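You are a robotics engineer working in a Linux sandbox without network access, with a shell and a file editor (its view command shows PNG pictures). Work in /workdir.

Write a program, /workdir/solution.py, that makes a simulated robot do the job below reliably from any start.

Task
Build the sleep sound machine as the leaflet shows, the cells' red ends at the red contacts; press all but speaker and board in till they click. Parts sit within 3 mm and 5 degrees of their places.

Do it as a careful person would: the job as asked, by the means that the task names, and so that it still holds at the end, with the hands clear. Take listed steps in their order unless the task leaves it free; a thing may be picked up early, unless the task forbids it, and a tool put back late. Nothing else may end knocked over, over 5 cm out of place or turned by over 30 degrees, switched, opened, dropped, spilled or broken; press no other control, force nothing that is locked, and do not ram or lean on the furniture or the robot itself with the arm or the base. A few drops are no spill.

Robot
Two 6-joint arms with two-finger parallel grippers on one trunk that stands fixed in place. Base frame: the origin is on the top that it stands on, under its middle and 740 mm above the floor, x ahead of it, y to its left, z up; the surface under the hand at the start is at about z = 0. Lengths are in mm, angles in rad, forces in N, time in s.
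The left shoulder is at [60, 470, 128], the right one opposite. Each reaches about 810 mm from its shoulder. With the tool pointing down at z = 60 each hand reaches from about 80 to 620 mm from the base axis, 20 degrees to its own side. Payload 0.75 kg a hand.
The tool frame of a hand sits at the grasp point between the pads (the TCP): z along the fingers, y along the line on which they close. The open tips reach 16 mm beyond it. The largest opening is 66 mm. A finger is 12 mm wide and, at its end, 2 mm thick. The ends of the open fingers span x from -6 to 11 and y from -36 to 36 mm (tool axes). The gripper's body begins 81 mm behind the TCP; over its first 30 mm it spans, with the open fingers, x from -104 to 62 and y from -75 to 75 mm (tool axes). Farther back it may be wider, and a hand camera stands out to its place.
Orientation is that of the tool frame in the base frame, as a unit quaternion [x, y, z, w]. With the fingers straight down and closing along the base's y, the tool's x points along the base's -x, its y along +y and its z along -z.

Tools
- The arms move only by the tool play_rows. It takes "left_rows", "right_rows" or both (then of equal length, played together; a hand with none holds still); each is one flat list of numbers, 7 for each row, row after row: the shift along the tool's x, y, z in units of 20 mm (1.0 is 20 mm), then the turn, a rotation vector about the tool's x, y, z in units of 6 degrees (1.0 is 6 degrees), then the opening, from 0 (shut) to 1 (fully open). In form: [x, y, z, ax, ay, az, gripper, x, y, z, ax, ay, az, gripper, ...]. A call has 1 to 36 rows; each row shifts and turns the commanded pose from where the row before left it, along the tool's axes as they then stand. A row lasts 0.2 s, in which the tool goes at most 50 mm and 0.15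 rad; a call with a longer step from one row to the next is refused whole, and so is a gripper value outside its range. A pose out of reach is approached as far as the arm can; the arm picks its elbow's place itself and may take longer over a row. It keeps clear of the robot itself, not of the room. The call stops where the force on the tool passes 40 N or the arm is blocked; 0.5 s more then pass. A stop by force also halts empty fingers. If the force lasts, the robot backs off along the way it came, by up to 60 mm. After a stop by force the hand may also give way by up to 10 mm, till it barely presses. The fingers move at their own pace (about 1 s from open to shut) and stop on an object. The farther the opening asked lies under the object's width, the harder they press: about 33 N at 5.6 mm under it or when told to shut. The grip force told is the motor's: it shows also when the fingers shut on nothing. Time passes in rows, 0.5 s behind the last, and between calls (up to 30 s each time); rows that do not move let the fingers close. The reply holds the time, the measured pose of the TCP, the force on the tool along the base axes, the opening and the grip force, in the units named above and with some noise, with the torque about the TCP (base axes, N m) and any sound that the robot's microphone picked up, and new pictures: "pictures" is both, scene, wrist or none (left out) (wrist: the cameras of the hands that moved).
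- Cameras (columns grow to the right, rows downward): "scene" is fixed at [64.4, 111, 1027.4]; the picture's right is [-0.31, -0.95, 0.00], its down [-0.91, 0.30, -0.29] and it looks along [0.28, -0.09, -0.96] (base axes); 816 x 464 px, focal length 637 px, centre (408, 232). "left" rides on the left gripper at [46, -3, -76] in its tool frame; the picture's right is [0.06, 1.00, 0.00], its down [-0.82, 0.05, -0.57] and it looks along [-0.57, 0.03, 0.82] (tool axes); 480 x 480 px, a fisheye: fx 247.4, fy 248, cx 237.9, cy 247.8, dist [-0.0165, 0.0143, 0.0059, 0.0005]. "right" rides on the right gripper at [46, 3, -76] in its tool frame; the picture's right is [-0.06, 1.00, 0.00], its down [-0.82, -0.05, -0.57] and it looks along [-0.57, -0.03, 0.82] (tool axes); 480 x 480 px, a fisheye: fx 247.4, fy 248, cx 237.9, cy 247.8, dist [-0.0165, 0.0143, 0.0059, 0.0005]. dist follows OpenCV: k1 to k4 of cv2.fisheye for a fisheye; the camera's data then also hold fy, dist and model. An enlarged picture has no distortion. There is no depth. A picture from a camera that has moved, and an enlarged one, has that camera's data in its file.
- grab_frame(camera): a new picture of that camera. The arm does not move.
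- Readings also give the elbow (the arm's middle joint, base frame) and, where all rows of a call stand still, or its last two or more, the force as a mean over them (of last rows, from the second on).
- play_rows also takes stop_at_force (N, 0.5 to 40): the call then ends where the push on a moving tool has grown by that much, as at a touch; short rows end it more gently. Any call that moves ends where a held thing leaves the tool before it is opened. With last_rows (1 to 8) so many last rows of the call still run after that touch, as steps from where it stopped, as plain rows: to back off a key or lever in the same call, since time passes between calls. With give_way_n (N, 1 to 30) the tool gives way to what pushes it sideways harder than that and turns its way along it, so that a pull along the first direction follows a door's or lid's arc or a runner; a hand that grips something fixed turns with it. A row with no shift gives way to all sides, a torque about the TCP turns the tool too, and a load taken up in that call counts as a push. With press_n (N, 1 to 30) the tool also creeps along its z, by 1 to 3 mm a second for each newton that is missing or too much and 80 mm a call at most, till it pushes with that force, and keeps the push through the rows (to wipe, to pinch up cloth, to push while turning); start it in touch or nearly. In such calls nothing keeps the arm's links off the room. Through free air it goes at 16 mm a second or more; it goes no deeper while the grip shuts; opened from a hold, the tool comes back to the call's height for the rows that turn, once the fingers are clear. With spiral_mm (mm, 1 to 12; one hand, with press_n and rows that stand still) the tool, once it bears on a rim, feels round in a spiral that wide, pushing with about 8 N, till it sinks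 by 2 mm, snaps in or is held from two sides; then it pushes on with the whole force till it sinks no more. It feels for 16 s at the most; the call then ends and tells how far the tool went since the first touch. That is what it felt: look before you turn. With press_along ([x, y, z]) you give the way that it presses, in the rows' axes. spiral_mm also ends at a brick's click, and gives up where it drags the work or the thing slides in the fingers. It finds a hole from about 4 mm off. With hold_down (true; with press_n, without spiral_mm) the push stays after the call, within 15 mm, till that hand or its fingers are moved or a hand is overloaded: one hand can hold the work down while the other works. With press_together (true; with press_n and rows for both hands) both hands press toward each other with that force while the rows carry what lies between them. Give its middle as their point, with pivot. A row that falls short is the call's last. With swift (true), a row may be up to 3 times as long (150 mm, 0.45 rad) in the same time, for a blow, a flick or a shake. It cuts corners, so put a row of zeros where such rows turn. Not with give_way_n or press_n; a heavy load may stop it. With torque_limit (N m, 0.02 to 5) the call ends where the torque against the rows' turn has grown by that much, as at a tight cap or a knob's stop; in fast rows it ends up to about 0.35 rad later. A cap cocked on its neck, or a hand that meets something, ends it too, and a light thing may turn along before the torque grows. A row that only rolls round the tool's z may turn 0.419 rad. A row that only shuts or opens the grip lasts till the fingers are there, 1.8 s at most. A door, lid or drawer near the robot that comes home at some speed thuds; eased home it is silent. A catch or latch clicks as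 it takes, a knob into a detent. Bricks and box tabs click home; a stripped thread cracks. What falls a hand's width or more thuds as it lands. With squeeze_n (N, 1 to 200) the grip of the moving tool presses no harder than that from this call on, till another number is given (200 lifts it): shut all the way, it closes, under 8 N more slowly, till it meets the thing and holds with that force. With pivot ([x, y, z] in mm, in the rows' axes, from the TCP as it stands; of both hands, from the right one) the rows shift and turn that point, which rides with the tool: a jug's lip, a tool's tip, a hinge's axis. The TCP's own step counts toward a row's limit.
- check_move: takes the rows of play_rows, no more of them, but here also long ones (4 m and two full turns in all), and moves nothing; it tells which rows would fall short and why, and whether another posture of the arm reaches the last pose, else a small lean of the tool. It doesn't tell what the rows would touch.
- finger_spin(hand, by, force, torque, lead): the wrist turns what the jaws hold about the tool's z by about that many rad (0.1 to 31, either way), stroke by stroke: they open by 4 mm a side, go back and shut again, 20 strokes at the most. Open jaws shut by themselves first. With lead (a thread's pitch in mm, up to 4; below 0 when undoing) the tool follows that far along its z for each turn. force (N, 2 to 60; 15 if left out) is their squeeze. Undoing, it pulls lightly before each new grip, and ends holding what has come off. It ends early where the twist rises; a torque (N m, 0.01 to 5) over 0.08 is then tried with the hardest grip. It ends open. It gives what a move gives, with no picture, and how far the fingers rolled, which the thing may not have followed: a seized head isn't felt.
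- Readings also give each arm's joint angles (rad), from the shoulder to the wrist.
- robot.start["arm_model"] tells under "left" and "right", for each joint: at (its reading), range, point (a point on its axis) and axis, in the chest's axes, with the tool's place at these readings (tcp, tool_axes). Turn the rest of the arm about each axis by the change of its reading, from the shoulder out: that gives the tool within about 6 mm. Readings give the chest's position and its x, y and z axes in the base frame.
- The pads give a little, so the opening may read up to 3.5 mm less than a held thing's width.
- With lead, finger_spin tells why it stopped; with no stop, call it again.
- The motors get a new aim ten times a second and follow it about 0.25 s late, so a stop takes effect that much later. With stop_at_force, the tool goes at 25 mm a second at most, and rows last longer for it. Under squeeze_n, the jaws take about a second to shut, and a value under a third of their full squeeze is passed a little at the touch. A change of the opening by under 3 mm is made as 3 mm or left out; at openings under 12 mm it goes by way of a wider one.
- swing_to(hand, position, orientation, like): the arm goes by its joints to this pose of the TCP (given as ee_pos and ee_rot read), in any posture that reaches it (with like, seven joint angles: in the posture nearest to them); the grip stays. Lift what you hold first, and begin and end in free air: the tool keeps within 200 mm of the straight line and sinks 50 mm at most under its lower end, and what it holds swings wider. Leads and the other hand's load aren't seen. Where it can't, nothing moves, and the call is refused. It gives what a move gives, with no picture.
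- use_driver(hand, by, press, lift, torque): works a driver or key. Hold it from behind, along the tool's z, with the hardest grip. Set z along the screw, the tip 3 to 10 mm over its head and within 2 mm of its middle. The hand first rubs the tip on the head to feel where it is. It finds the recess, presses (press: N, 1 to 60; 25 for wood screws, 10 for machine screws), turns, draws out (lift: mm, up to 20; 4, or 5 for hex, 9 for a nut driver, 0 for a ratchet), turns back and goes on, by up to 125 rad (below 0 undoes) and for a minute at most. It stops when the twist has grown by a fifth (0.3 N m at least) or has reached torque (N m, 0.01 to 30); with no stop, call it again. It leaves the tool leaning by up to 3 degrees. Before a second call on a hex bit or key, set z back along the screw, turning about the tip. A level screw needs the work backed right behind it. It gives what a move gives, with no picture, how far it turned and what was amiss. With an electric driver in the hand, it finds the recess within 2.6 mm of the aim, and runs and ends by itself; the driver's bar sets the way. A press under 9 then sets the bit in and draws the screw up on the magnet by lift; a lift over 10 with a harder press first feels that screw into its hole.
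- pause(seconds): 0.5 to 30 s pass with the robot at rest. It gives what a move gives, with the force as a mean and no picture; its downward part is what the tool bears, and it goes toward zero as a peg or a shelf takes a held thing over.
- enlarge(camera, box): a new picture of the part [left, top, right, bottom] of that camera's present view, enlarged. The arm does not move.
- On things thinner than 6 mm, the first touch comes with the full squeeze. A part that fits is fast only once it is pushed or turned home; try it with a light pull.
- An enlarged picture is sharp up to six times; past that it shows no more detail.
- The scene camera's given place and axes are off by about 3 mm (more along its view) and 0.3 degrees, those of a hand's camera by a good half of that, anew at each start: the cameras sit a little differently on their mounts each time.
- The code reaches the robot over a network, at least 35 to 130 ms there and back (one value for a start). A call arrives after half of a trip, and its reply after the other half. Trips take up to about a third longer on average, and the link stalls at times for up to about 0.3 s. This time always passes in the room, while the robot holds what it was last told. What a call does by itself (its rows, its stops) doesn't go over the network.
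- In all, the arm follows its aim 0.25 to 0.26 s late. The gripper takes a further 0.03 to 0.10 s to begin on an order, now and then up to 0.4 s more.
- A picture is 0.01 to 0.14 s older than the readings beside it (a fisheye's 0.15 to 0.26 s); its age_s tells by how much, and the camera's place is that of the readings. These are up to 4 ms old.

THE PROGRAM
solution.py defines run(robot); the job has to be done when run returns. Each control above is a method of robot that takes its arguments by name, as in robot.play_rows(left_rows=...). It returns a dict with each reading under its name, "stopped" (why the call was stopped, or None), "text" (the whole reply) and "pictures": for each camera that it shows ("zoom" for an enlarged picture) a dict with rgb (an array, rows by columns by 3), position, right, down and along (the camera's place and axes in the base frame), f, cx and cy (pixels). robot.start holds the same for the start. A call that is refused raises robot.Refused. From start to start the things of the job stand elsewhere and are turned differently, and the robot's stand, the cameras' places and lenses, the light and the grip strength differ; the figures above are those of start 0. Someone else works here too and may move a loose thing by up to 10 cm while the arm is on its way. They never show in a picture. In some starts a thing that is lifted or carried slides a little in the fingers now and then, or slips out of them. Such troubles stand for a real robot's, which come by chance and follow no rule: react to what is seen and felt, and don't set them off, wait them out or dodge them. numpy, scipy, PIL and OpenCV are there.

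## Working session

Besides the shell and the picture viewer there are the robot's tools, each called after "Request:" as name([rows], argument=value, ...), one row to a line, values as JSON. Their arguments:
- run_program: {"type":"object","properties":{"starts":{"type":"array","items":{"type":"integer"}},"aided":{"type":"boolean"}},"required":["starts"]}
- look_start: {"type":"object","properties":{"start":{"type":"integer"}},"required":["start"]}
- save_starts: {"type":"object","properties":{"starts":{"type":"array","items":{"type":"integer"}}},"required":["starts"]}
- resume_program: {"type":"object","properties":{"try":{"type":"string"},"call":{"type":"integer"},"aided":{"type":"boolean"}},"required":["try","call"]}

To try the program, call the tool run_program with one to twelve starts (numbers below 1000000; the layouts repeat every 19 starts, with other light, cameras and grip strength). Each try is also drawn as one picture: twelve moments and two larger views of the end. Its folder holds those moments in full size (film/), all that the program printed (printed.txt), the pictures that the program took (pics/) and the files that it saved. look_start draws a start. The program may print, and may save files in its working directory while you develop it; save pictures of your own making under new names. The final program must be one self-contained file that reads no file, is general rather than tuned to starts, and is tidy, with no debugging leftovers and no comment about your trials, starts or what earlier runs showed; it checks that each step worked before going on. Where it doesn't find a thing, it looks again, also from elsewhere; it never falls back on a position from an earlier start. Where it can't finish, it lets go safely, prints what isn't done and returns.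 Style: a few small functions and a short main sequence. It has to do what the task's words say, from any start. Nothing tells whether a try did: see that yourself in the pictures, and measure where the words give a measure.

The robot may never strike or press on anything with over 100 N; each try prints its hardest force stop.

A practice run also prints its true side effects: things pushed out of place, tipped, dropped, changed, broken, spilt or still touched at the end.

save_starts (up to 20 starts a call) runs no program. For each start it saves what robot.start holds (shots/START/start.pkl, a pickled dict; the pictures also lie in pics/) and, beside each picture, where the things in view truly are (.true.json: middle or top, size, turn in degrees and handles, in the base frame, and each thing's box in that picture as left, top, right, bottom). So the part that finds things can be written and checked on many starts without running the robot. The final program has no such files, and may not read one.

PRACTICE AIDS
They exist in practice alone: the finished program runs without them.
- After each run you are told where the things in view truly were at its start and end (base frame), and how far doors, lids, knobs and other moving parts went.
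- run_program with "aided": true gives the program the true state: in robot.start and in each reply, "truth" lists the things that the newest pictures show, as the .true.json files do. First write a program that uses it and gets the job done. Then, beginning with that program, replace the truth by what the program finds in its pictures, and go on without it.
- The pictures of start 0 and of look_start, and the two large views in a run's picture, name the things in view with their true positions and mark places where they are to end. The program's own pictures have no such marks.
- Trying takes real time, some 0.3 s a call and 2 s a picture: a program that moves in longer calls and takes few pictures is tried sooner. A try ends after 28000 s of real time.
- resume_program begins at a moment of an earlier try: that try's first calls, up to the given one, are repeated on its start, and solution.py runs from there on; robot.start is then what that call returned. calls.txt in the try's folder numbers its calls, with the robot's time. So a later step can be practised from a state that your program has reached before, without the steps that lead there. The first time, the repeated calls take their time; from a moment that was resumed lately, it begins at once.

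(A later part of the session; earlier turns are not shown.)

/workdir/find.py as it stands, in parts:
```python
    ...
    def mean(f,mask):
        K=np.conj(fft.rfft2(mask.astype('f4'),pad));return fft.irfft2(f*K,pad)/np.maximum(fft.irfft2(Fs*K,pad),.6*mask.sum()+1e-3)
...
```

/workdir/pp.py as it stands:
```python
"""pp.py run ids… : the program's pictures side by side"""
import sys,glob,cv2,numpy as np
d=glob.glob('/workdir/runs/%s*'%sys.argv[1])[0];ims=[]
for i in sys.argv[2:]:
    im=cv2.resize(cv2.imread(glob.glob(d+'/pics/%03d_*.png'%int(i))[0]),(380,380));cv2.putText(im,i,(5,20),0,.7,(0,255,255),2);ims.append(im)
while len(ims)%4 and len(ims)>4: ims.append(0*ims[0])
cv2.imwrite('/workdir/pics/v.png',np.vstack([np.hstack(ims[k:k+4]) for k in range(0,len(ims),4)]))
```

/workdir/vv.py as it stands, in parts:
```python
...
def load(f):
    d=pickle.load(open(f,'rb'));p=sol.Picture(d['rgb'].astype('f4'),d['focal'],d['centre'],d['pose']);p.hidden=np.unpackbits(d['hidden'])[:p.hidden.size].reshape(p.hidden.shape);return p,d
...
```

Request:
run_program(starts=[2001,2002,2003,2004,2005,2006,2007,2008,2009,2010,2011,2019])

```text
start 2001: the program ran to its end; ended at 918 s after 425 calls; force stops 1, the hardest at 40 N; side effects: none; picture: runs/048_start2001/film.png
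truly, at the start (base frame, mm): sound machine chassis middle [244.0, 31.0, 17.0], turned 22.0 degrees; small speaker middle [227.0, 245.0, 19.0], turned -84.0 degrees; circuit board middle [322.0, 392.0, 27.0], turned 51.0 degrees; lithium cell middle [194.0, 347.0, 11.0], turned -84.0 degrees; lithium cell middle [239.0, 351.0, 11.0], turned 96.0 degrees; sound machine cover middle [328.0, -215.0, 25.0], turned -90.0 degrees; speaker grille middle [225.0, -160.0, 12.0], turned -90.0 degrees; sound cartridge middle [262.0, -275.0, 23.0], turned -90.0 degrees; power button middle [255.0, -220.0, 11.0], turned -90.0 degrees; control knob middle [205.0, -215.0, 12.0], turned -90.0 degrees; control knob middle [232.0, -350.0, 8.0], turned 22.0 degrees; leaflet middle [526.0, 12.0, 133.0], turned -94.0 degrees; cell tray middle [269.0, 301.0, 7.0], turned -84.0 degrees; cover tray middle [270.0, -215.0, 6.0], turned -90.0 degrees
truly, at the end (base frame, mm): sound machine chassis middle [245.0, 31.0, 17.0], turned 22.0 degrees; small speaker middle [199.0, 13.0, 25.0], turned -99.0 degrees; circuit board middle [271.0, 42.0, 41.0], turned 22.0 degrees; lithium cell middle [266.0, 54.0, 17.0], turned 22.0 degrees; lithium cell middle [276.0, 30.0, 17.0], turned 22.0 degrees; sound machine cover middle [245.0, 31.0, 27.0], turned 22.0 degrees; speaker grille middle [199.0, 13.0, 49.0], turned -84.0 degrees; sound cartridge middle [274.0, 59.0, 48.0], turned 22.0 degrees; power button middle [238.0, 29.0, 51.0], turned -161.0 degrees; control knob middle [267.0, 29.0, 52.0], turned 129.0 degrees; control knob middle [300.0, 43.0, 52.0], turned -76.0 degrees; cell tray middle [269.0, 301.0, 7.0], turned -84.0 degrees; cover tray middle [267.0, -219.0, 6.0], turned -90.0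 degrees
cartridge: it is not home
The sleep sound machine is built.

start 2002: the program ran to its end; ended at 847 s after 387 calls; force stops 0; side effects: none; picture: runs/048_start2002/film.png
truly, at the start (base frame, mm): sound machine chassis middle [280.0, 16.0, 17.0], turned -142.0 degrees; small speaker middle [238.0, 232.0, 19.0], turned -88.0 degrees; circuit board middle [348.0, 391.0, 25.0], turned -180.0 degrees; lithium cell middle [213.0, 336.0, 11.0], turned -88.0 degrees; lithium cell middle [258.0, 337.0, 11.0], turned 92.0 degrees; sound machine cover middle [335.0, -210.0, 25.0], turned -91.0 degrees; speaker grille middle [233.0, -153.0, 12.0], turned -91.0 degrees; sound cartridge middle [269.0, -269.0, 23.0], turned -91.0 degrees; power button middle [262.0, -214.0, 11.0], turned -91.0 degrees; control knob middle [212.0, -208.0, 12.0], turned -91.0 degrees; control knob middle [124.0, -276.0, 8.0], turned 79.0 degrees; cell tray middle [284.0, 285.0, 7.0], turned -88.0 degrees; leaflet middle [556.0, 78.0, 133.0], turned -90.0 degrees; cover tray middle [277.0, -209.0, 6.0], turned -91.0 degrees
truly, at the end (base frame, mm): sound machine chassis middle [278.0, 17.0, 17.0], turned -143.0 degrees; small speaker middle [318.0, 47.0, 25.0], turned -82.0 degrees; circuit board middle [257.0, 0.0, 41.0], turned -143.0 degrees; lithium cell middle [264.0, -10.0, 17.0], turned -143.0 degrees; lithium cell middle [248.0, 11.0, 17.0], turned -143.0 degrees; sound machine cover middle [278.0, 17.0, 27.0], turned -143.0 degrees; speaker grille middle [318.0, 48.0, 49.0], turned 67.0 degrees; sound cartridge middle [257.0, -18.0, 48.0], turned -143.0 degrees; power button middle [284.0, 21.0, 51.0], turned 68.0 degrees; control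 knob middle [257.0, 13.0, 52.0], turned -84.0 degrees; control knob middle [228.0, -8.0, 52.0], turned 132.0 degrees; cell tray middle [284.0, 285.0, 7.0], turned -88.0 degrees; cover tray middle [274.0, -212.0, 6.0], turned -92.0 degrees; leaflet middle [556.0, 78.0, 133.0], turned -90.0 degrees
The sleep sound machine is built.

start 2003: the program ran to its end; ended at 876 s after 392 calls; force stops 0; side effects: none; picture: runs/048_start2003/film.png
truly, at the start (base frame, mm): sound machine chassis middle [281.0, -4.0, 17.0], turned 174.0 degrees; small speaker middle [287.0, 206.0, 19.0], turned -87.0 degrees; circuit board middle [439.0, 309.0, 25.0], turned 168.0 degrees; lithium cell middle [261.0, 310.0, 11.0], turned -87.0 degrees; lithium cell middle [306.0, 312.0, 11.0], turned 93.0 degrees; sound machine cover middle [378.0, -265.0, 25.0], turned -90.0 degrees; speaker grille middle [275.0, -210.0, 12.0], turned -90.0 degrees; sound cartridge middle [312.0, -325.0, 23.0], turned -90.0 degrees; power button middle [305.0, -270.0, 11.0], turned -90.0 degrees; control knob middle [255.0, -265.0, 12.0], turned -90.0 degrees; control knob middle [36.0, -286.0, 8.0], turned -25.0 degrees; cover tray middle [320.0, -265.0, 6.0], turned -90.0 degrees; cell tray middle [333.0, 260.0, 7.0], turned -87.0 degrees; leaflet middle [573.0, -14.0, 133.0], turned -89.0 degrees
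truly, at the end (base frame, mm): sound machine chassis middle [280.0, -3.0, 17.0], turned 173.0 degrees; small speaker middle [329.0, -9.0, 25.0], turned 56.0 degrees; circuit board middle [251.0, -1.0, 41.0], turned 173.0 degrees; lithium cell middle [250.0, -13.0, 17.0], turned 173.0 degrees; lithium cell middle [253.0, 13.0, 17.0], turned 173.0 degrees; sound machine cover middle [280.0, -3.0, 27.0], turned 173.0 degrees; speaker grille middle [329.0, -9.0, 49.0], turned 69.0 degrees; sound cartridge middle [240.0, -14.0, 48.0], turned -7.0 degrees; power button middle [286.0, -5.0, 51.0], turned -113.0 degrees; control knob middle [260.0, 8.0, 52.0], turned -67.0 degrees; control knob middle [225.0, 13.0, 52.0], turned -137.0 degrees; cover tray middle [316.0, -267.0, 6.0], turned -91.0 degrees; cell tray middle [333.0, 260.0, 7.0], turned -87.0 degrees
The sleep sound machine is built.

start 2004: the program ran to its end; ended at 854 s after 386 calls; force stops 0; side effects: none; picture: runs/048_start2004/film.png
truly, at the start (base frame, mm): sound machine chassis middle [302.0, -54.0, 17.0], turned -149.0 degrees; small speaker middle [244.0, 129.0, 19.0], turned -100.0 degrees; circuit board middle [403.0, 217.0, 27.0], turned 115.0 degrees; lithium cell middle [241.0, 236.0, 11.0], turned -100.0 degrees; lithium cell middle [285.0, 229.0, 11.0], turned 80.0 degrees; sound machine cover middle [380.0, -257.0, 25.0], turned -89.0 degrees; speaker grille middle [276.0, -204.0, 12.0], turned -89.0 degrees; sound cartridge middle [315.0, -318.0, 23.0], turned -89.0 degrees; power button middle [307.0, -263.0, 11.0], turned -89.0 degrees; control knob middle [257.0, -259.0, 12.0], turned -89.0 degrees; control knob middle [91.0, -284.0, 8.0],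 turned 151.0 degrees; cell tray middle [301.0, 172.0, 7.0], turned -100.0 degrees; cover tray middle [322.0, -258.0, 6.0], turned -89.0 degrees; leaflet middle [598.0, 22.0, 133.0], turned -90.0 degrees
truly, at the end (base frame, mm): sound machine chassis middle [300.0, -55.0, 17.0], turned -149.0 degrees; small speaker middle [343.0, -29.0, 25.0], turned 51.0 degrees; circuit board middle [277.0, -69.0, 41.0], turned -150.0 degrees; lithium cell middle [283.0, -80.0, 17.0], turned -149.0 degrees; lithium cell middle [270.0, -58.0, 17.0], turned -149.0 degrees; sound machine cover middle [300.0, -55.0, 27.0], turned -149.0 degrees; speaker grille middle [343.0, -29.0, 49.0], turned -58.0 degrees; sound cartridge middle [275.0, -87.0, 48.0], turned -149.0 degrees; power button middle [307.0, -52.0, 51.0], turned -74.0 degrees; control knob middle [279.0, -57.0, 52.0], turned -75.0 degrees; control knob middle [248.0, -75.0, 52.0], turned -178.0 degrees; cover tray middle [318.0, -260.0, 6.0], turned -90.0 degrees; cell tray middle [301.0, 172.0, 7.0], turned -100.0 degrees
The sleep sound machine is built.

start 2005: the program ran to its end; ended at 910 s after 383 calls; force stops 0; side effects: none; picture: runs/048_start2005/film.png
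truly, at the start (base frame, mm): sound machine chassis middle [351.0, 25.0, 17.0], turned 164.0 degrees; small speaker middle [282.0, 153.0, 19.0], turned -87.0 degrees; circuit board middle [389.0, 132.0, 22.0], turned 13.0 degrees; lithium cell middle [255.0, 256.0, 11.0], turned -87.0 degrees; lithium cell middle [300.0, 259.0, 11.0], turned 93.0 degrees; sound machine cover middle [378.0, -265.0, 25.0], turned -90.0 degrees; speaker grille middle [275.0, -210.0, 12.0], turned -90.0 degrees; sound cartridge middle [312.0, -325.0, 23.0], turned -90.0 degrees; power button middle [305.0, -270.0, 11.0], turned -90.0 degrees; control knob middle [255.0, -265.0, 12.0], turned -90.0 degrees; control knob middle [253.0, -344.0, 12.0], turned -66.0 degrees; cover tray middle [320.0, -265.0, 6.0], turned -90.0 degrees; cell tray middle [327.0, 207.0, 7.0], turned -87.0 degrees; leaflet middle [581.0, 81.0, 133.0], turned -92.0 degrees
truly, at the end (base frame, mm): sound machine chassis middle [351.0, 24.0, 17.0], turned 164.0 degrees; small speaker middle [399.0, 10.0, 25.0], turned 151.0 degrees; circuit board middle [324.0, 31.0, 41.0], turned 164.0 degrees; lithium cell middle [321.0, 19.0, 17.0], turned 164.0 degrees; lithium cell middle [328.0, 44.0, 17.0], turned 164.0 degrees; sound machine cover middle [351.0, 24.0, 27.0], turned 164.0 degrees; speaker grille middle [399.0, 10.0, 49.0], turned 68.0 degrees; sound cartridge middle [310.0, 19.0, 48.0], turned 164.0 degrees; power button middle [358.0, 21.0, 51.0], turned 73.0 degrees; control knob middle [300.0, 48.0, 52.0], turned 29.0 degrees; control knob middle [335.0, 38.0, 52.0], turned 98.0 degrees; cover tray middle [315.0, -266.0, 6.0], turned -91.0 degrees; cell tray middle [327.0, 207.0, 7.0], turned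 -87.0 degrees; leaflet middle [581.0, 81.0, 133.0], turned -92.0 degrees
The sleep sound machine is built.

start 2006: the program ran to its end; ended at 871 s after 394 calls; force stops 0; side effects: none; picture: runs/048_start2006/film.png
truly, at the start (base frame, mm): sound machine chassis middle [289.0, -12.0, 17.0], turned 22.0 degrees; small speaker middle [288.0, 216.0, 19.0], turned -88.0 degrees; circuit board middle [302.0, 393.0, 21.0], turned -178.0 degrees; lithium cell middle [261.0, 320.0, 11.0], turned -88.0 degrees; lithium cell middle [306.0, 322.0, 11.0], turned 92.0 degrees; sound machine cover middle [381.0, -235.0, 25.0], turned -100.0 degrees; speaker grille middle [290.0, -163.0, 12.0], turned -100.0 degrees; sound cartridge middle [306.0, -282.0, 23.0], turned -100.0 degrees; power button middle [309.0, -227.0, 11.0], turned -100.0 degrees; control knob middle [260.0, -213.0, 12.0], turned -100.0 degrees; control knob middle [214.0, -297.0, 12.0], turned 132.0 degrees; cover tray middle [324.0, -225.0, 6.0], turned -100.0 degrees; cell tray middle [334.0, 270.0, 7.0], turned -88.0 degrees; leaflet middle [576.0, -47.0, 133.0], turned -92.0 degrees
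truly, at the end (base frame, mm): sound machine chassis middle [288.0, -12.0, 17.0], turned 22.0 degrees; small speaker middle [242.0, -31.0, 25.0], turned -111.0 degrees; circuit board middle [314.0, -2.0, 41.0], turned 22.0 degrees; lithium cell middle [309.0, 10.0, 17.0], turned 22.0 degrees; lithium cell middle [319.0, -14.0, 17.0], turned 22.0 degrees; sound machine cover middle [288.0, -12.0, 27.0], turned 22.0 degrees; speaker grille middle [242.0, -31.0, 49.0], turned -93.0 degrees; sound cartridge middle [317.0, 16.0, 48.0], turned 23.0 degrees; power button middle [282.0, -15.0, 51.0], turned -92.0 degrees; control knob middle [344.0, 0.0, 52.0], turned 132.0 degrees; control knob middle [310.0, -14.0, 52.0], turned -23.0 degrees; cell tray middle [333.0, 270.0, 7.0], turned -88.0 degrees; cover tray middle [322.0, -228.0, 6.0], turned -101.0 degrees
cover: the right arm was stopped: stopped in row 6 (right hand): the held thing left the tool; the commanded pose is now the measured one
The sleep sound machine is built.

start 2007: the program ran to its end; ended at 900 s after 380 calls; force stops 0; side effects: none; picture: runs/048_start2007/film.png
truly, at the start (base frame, mm): sound machine chassis middle [359.0, -14.0, 17.0], turned -8.0 degrees; small speaker middle [284.0, 202.0, 19.0], turned -84.0 degrees; circuit board middle [382.0, 270.0, 28.0], turned -57.0 degrees; lithium cell middle [251.0, 304.0, 11.0], turned -84.0 degrees; lithium cell middle [296.0, 309.0, 11.0], turned 96.0 degrees; sound machine cover middle [378.0, -265.0, 25.0], turned -90.0 degrees; speaker grille middle [275.0, -210.0, 12.0], turned -90.0 degrees; sound cartridge middle [312.0, -325.0, 23.0], turned -90.0 degrees; power button middle [305.0, -270.0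, 11.0], turned -90.0 degrees; control knob middle [255.0, -265.0, 12.0], turned -90.0 degrees; control knob middle [180.0, -330.0, 8.0], turned -178.0 degrees; cover tray middle [320.0, -265.0, 6.0], turned -90.0 degrees; cell tray middle [327.0, 259.0, 7.0], turned -84.0 degrees; leaflet middle [577.0, -91.0, 133.0], turned -93.0 degrees
truly, at the end (base frame, mm): sound machine chassis middle [356.0, -14.0, 17.0], turned -8.0 degrees; small speaker middle [307.0, -7.0, 25.0], turned 166.0 degrees; circuit board middle [383.0, -18.0, 41.0], turned -8.0 degrees; lithium cell middle [386.0, -5.0, 17.0], turned -8.0 degrees; lithium cell middle [382.0, -31.0, 17.0], turned -9.0 degrees; sound machine cover middle [356.0, -14.0, 27.0], turned -8.0 degrees; speaker grille middle [307.0, -7.0, 49.0], turned -69.0 degrees; sound cartridge middle [395.0, -5.0, 48.0], turned -8.0 degrees; power button middle [349.0, -13.0, 51.0], turned 66.0 degrees; control knob middle [410.0, -32.0, 52.0], turned 80.0 degrees; control knob middle [374.0, -27.0, 52.0], turned -36.0 degrees; cover tray middle [318.0, -267.0, 6.0], turned -91.0 degrees; cell tray middle [327.0, 259.0, 7.0], turned -84.0 degrees; leaflet middle [577.0, -91.0, 133.0], turned -93.0 degrees
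The sleep sound machine is built.

start 2008: the program ran to its end; ended at 502 s after 237 calls; force stops 0; side effects: none; picture: runs/048_start2008/film.png
truly, at the start (base frame, mm): sound machine chassis middle [273.0, 74.0, 17.0], turned 26.0 degrees; small speaker middle [243.0, 244.0, 19.0], turned -85.0 degrees; circuit board middle [315.0, 335.0, 28.0], turned -100.0 degrees; lithium cell middle [212.0, 347.0, 11.0], turned -85.0 degrees; lithium cell middle [257.0, 350.0, 11.0], turned 95.0 degrees; sound machine cover middle [338.0, -207.0, 25.0], turned -91.0 degrees; speaker grille middle [236.0, -150.0, 12.0], turned -91.0 degrees; sound cartridge middle [270.0, -265.0, 23.0], turned -91.0 degrees; power button middle [265.0, -210.0, 11.0], turned -91.0 degrees; control knob middle [215.0, -204.0, 12.0], turned -91.0 degrees; control knob middle [77.0, -312.0, 8.0], turned -13.0 degrees; leaflet middle [525.0, -7.0, 133.0], turned -88.0 degrees; cell tray middle [286.0, 300.0, 7.0], turned -85.0 degrees; cover tray middle [280.0, -206.0, 6.0], turned -91.0 degrees
truly, at the end (base frame, mm): sound machine chassis middle [273.0, 76.0, 17.0], turned 28.0 degrees; small speaker middle [261.0, 317.0, 21.0], turned 16.0 degrees; circuit board middle [315.0, 336.0, 28.0], turned -100.0 degrees; lithium cell middle [291.0, 101.0, 17.0], turned 28.0 degrees; lithium cell middle [303.0, 78.0, 17.0], turned 28.0 degrees; sound machine cover middle [338.0, -207.0, 25.0], turned -91.0 degrees; speaker grille middle [236.0, -150.0, 12.0], turned -91.0 degrees; sound cartridge middle [270.0, -265.0, 23.0], turned -91.0 degrees; power button middle [265.0, -210.0, 11.0], turned -91.0 degrees; control knob middle [215.0, -204.0, 12.0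], turned -91.0 degrees; control knob middle [77.0, -312.0, 8.0], turned -13.0 degrees; cell tray middle [286.0, 300.0, 7.0], turned -85.0 degrees; cover tray middle [280.0, -206.0, 6.0], turned -91.0 degrees
speaker: the speaker is no longer under the hand
speaker: no speaker is to be seen
speaker: no speaker is to be seen
speaker: no speaker is to be seen
speaker: no speaker is to be seen
speaker: no speaker is to be seen
Stopped: the speaker could not be fitted. Not fitted: speaker, board, cover, grille, cartridge, button, knob, knob

start 2009: the program ran to its end; ended at 852 s after 384 calls; force stops 0; side effects: none; picture: runs/048_start2009/film.png
truly, at the start (base frame, mm): sound machine chassis middle [333.0, 17.0, 17.0], turned -91.0 degrees; small speaker middle [290.0, 240.0, 19.0], turned -83.0 degrees; circuit board middle [396.0, 290.0, 26.0], turned -168.0 degrees; lithium cell middle [255.0, 341.0, 11.0], turned -83.0 degrees; lithium cell middle [299.0, 347.0, 11.0], turned 97.0 degrees; sound machine cover middle [380.0, -233.0, 25.0], turned -97.0 degrees; speaker grille middle [284.0, -166.0, 12.0], turned -97.0 degrees; sound cartridge middle [307.0, -285.0, 23.0], turned -97.0 degrees; power button middle [307.0, -229.0, 11.0], turned -97.0 degrees; control knob middle [258.0, -219.0, 12.0], turned -97.0 degrees; control knob middle [222.0, -300.0, 12.0], turned 64.0 degrees; cover tray middle [322.0, -226.0, 6.0], turned -97.0 degrees; cell tray middle [331.0, 297.0, 7.0], turned -83.0 degrees; leaflet middle [585.0, 24.0, 133.0], turned -87.0 degrees
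truly, at the end (base frame, mm): sound machine chassis middle [333.0, 18.0, 17.0], turned -91.0 degrees; small speaker middle [334.0, 67.0, 25.0], turned -98.0 degrees; circuit board middle [333.0, -10.0, 41.0], turned -91.0 degrees; lithium cell middle [346.0, -11.0, 17.0], turned -91.0 degrees; lithium cell middle [320.0, -10.0, 17.0], turned -91.0 degrees; sound machine cover middle [333.0, 18.0, 27.0], turned -91.0 degrees; speaker grille middle [334.0, 68.0, 49.0], turned -96.0 degrees; sound cartridge middle [348.0, -21.0, 48.0], turned 90.0 degrees; power button middle [334.0, 25.0, 51.0], turned 129.0 degrees; control knob middle [323.0, -38.0, 52.0], turned -80.0 degrees; control knob middle [323.0, -2.0, 52.0], turned -176.0 degrees; cell tray middle [331.0, 297.0, 7.0], turned -83.0 degrees; cover tray middle [318.0, -229.0, 6.0], turned -97.0 degrees
knob: the knob is no longer under the hand
The sleep sound machine is built.

start 2010: the program ran to its end; ended at 862 s after 391 calls; force stops 0; side effects: none; picture: runs/048_start2010/film.png
truly, at the start (base frame, mm): sound machine chassis middle [245.0, 51.0, 17.0], turned 3.0 degrees; small speaker middle [222.0, 249.0, 19.0], turned -84.0 degrees; circuit board middle [344.0, 248.0, 22.0], turned -70.0 degrees; lithium cell middle [189.0, 352.0, 11.0], turned -84.0 degrees; lithium cell middle [234.0, 356.0, 11.0], turned 96.0 degrees; sound machine cover middle [337.0, -196.0, 25.0], turned -90.0 degrees; speaker grille middle [233.0, -142.0, 12.0], turned -90.0 degrees; sound cartridge middle [271.0, -256.0, 23.0], turned -90.0 degrees; power button middle [264.0, -202.0, 11.0], turned -90.0 degrees; control knob middle [214.0, -197.0, 12.0], turned -90.0 degrees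; control knob middle [84.0, -256.0, 8.0], turned -31.0 degrees; cover tray middle [279.0, -196.0, 6.0], turned -90.0 degrees; leaflet middle [547.0, 94.0, 133.0], turned -88.0 degrees; cell tray middle [264.0, 306.0, 7.0], turned -84.0 degrees
truly, at the end (base frame, mm): sound machine chassis middle [243.0, 53.0, 17.0], turned 4.0 degrees; small speaker middle [193.0, 49.0, 25.0], turned -97.0 degrees; circuit board middle [271.0, 55.0, 41.0], turned 4.0 degrees; lithium cell middle [270.0, 68.0, 17.0], turned 4.0 degrees; lithium cell middle [272.0, 42.0, 17.0], turned 4.0 degrees; sound machine cover middle [243.0, 53.0, 27.0], turned 4.0 degrees; speaker grille middle [193.0, 50.0, 49.0], turned 35.0 degrees; sound cartridge middle [279.0, 70.0, 48.0], turned -176.0 degrees; power button middle [236.0, 52.0, 51.0], turned -30.0 degrees; control knob middle [264.0, 44.0, 52.0], turned -72.0 degrees; control knob middle [299.0, 47.0, 52.0], turned -177.0 degrees; cell tray middle [264.0, 306.0, 7.0], turned -84.0 degrees; cover tray middle [276.0, -198.0, 6.0], turned -90.0 degrees; leaflet middle [547.0, 94.0, 133.0], turned -88.0 degrees
button: the button is no longer under the hand
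The sleep sound machine is built.

start 2011: the program ran to its end; ended at 897 s after 390 calls; force stops 0; side effects: none; picture: runs/048_start2011/film.png
truly, at the start (base frame, mm): sound machine chassis middle [329.0, -18.0, 17.0], turned -25.0 degrees; small speaker middle [287.0, 175.0, 19.0], turned -88.0 degrees; circuit board middle [359.0, 188.0, 23.0], turned 103.0 degrees; lithium cell middle [261.0, 279.0, 11.0], turned -88.0 degrees; lithium cell middle [306.0, 280.0, 11.0], turned 92.0 degrees; sound machine cover middle [386.0, -241.0, 25.0], turned -88.0 degrees; speaker grille middle [281.0, -189.0, 12.0], turned -88.0 degrees; sound cartridge middle [322.0, -303.0, 23.0], turned -88.0 degrees; power button middle [313.0, -248.0, 11.0], turned -88.0 degrees; control knob middle [263.0, -245.0, 12.0], turned -88.0 degrees; control knob middle [61.0, -309.0, 8.0], turned -109.0 degrees; cell tray middle [333.0, 228.0, 7.0], turned -88.0 degrees; cover tray middle [328.0, -243.0, 6.0], turned -88.0 degrees; leaflet middle [586.0, -87.0, 133.0], turned -95.0 degrees
truly, at the end (base frame, mm): sound machine chassis middle [327.0, -19.0, 17.0], turned -24.0 degrees; small speaker middle [282.0, 2.0, 25.0], turned -112.0 degrees; circuit board middle [352.0, -30.0, 41.0], turned -24.0 degrees; lithium cell middle [358.0, -18.0, 17.0], turned -24.0 degrees; lithium cell middle [348.0, -42.0, 17.0], turned -23.0 degrees; sound machine cover middle [327.0, -19.0, 27.0], turned -24.0 degrees; speaker grille middle [282.0, 1.0, 49.0], turned -68.0 degrees; sound cartridge middle [367.0, -20.0, 48.0], turned -24.0 degrees; power button middle [320.0, -16.0, 51.0], turned -128.0 degrees; control knob middle [341.0, -36.0, 52.0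], turned -54.0 degrees; control knob middle [374.0, -50.0, 52.0], turned 61.0 degrees; cover tray middle [324.0, -246.0, 6.0], turned -89.0 degrees; cell tray middle [333.0, 228.0, 7.0], turned -88.0 degrees; leaflet middle [586.0, -87.0, 133.0], turned -95.0 degrees
The sleep sound machine is built.

start 2019: the program ran to its end; ended at 954 s after 432 calls; force stops 0; side effects: none; picture: runs/048_start2019/film.png
truly, at the start (base frame, mm): sound machine chassis middle [242.0, 107.0, 17.0], turned -15.0 degrees; small speaker middle [222.0, 237.0, 19.0], turned -93.0 degrees; circuit board middle [346.0, 226.0, 23.0], turned -36.0 degrees; lithium cell middle [204.0, 343.0, 11.0], turned -93.0 degrees; lithium cell middle [249.0, 341.0, 11.0], turned 87.0 degrees; sound machine cover middle [324.0, -195.0, 25.0], turned -95.0 degrees; speaker grille middle [226.0, -131.0, 12.0], turned -95.0 degrees; sound cartridge middle [254.0, -249.0, 23.0], turned -95.0 degrees; power button middle [251.0, -193.0, 11.0], turned -95.0 degrees; control knob middle [202.0, -184.0, 12.0], turned -95.0 degrees; control knob middle [76.0, -319.0, 8.0], turned 20.0 degrees; cell tray middle [272.0, 287.0, 7.0], turned -93.0 degrees; cover tray middle [267.0, -190.0, 6.0], turned -95.0 degrees; leaflet middle [527.0, -12.0, 133.0], turned -92.0 degrees
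truly, at the end (base frame, mm): sound machine chassis middle [159.0, 93.0, 17.0], turned -15.0 degrees; small speaker middle [111.0, 106.0, 25.0], turned -79.0 degrees; circuit board middle [185.0, 85.0, 41.0], turned -15.0 degrees; lithium cell middle [189.0, 98.0, 17.0], turned -15.0 degrees; lithium cell middle [183.0, 73.0, 17.0], turned -15.0 degrees; sound machine cover middle [159.0, 93.0, 27.0], turned -16.0 degrees; speaker grille middle [111.0, 107.0, 49.0], turned 160.0 degrees; sound cartridge middle [199.0, 97.0, 48.0], turned 165.0 degrees; power button middle [152.0, 95.0, 51.0], turned 129.0 degrees; control knob middle [175.0, 78.0, 52.0], turned -66.0 degrees; control knob middle [210.0, 68.0, 52.0], turned -116.0 degrees; cell tray middle [272.0, 287.0, 7.0], turned -93.0 degrees; cover tray middle [264.0, -191.0, 6.0], turned -95.0 degrees
The sleep sound machine is built.
```

```bash
cd /workdir; ls runs/048_start2008/pics/*.png | sed 's/.*\///; s/_zoom.png//' | sed -n '38,50p' | tr '\n' ' '; ids=$(ls runs/048_start2008/pics/*.png | sed 's/.*\///; s/_zoom.png//' | sed -n '40,47p' | sed 's/^0*//' | tr '\n' ' '); python3 pp.py 048_start2008 $ids
```

```text
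137 149 172 175 177 181 183 185 188 190 192 194 196 
```

View /workdir/pics/v.png

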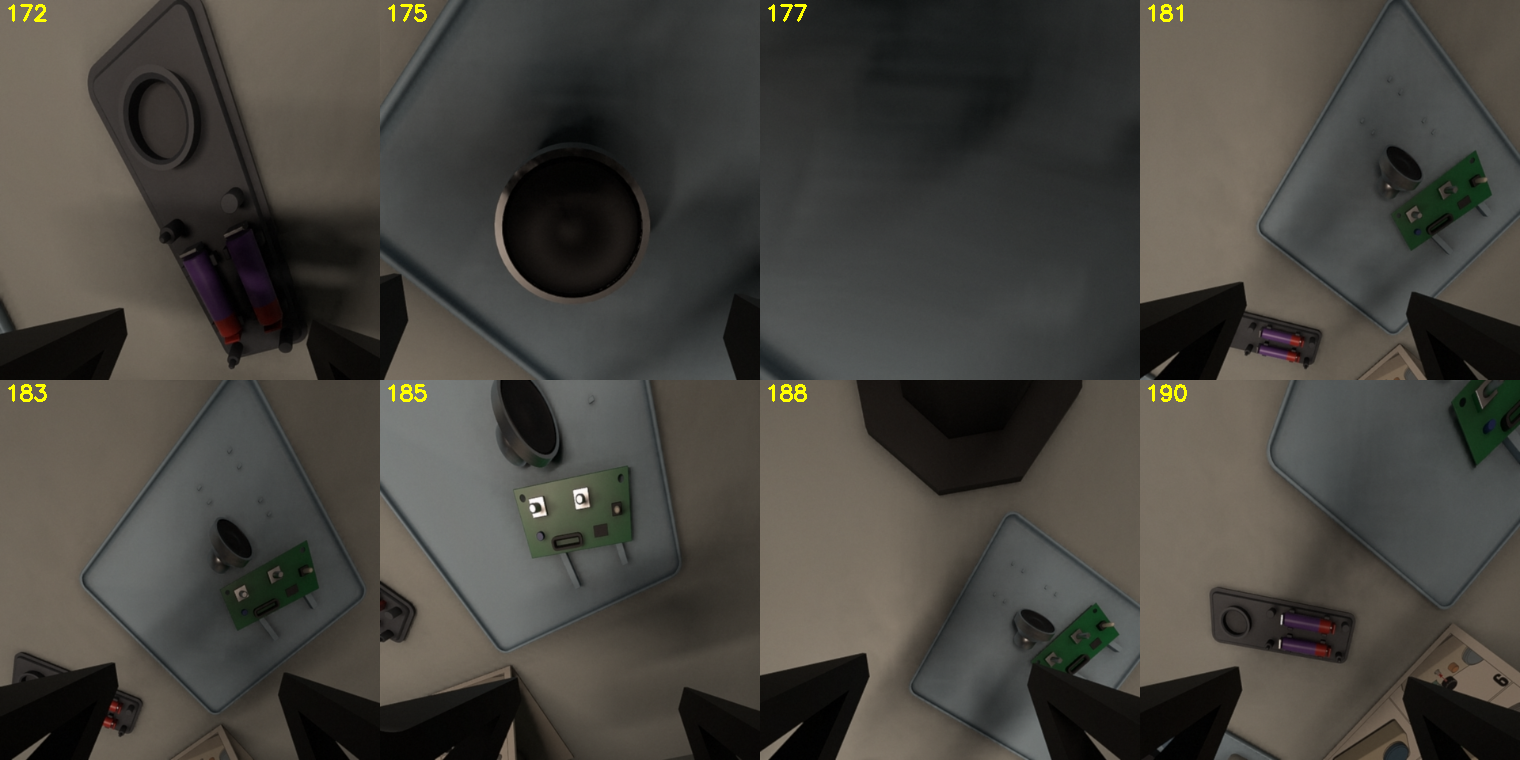

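```bash
cd /workdir; cp -r src src_v4; python3 - <<'E'
import cv2,pickle,numpy as np
def crop(im,u,v,h):
    c=cv2.resize(cv2.getRectSubPix(im,(2*h,2*h),(u,v)),(380,380),interpolation=cv2.INTER_CUBIC).astype(float);return np.clip(c*130/c.mean(),0,255).astype('uint8')
ims=[]
im=cv2.imread('runs/048_start2008/pics/183_zoom.png');s=len(im)/380;ims.append(crop(im,232*s,166*s,int(42*s)))
for r,i,u,v in (('030_start3',151,178,212),('037_start45',160,142,158),('037_start52',157,60,293)):
    im=pickle.load(open('runs/%s/dev/%04d.pkl'%(r,i),'rb'))['rgb'][...,::-1].copy();s=len(im)/400;ims.append(crop(im,u*s,v*s,int(42*s)))
cv2.imwrite('pics/v.png',np.hstack(ims))
E
```

```text
(no output)
```

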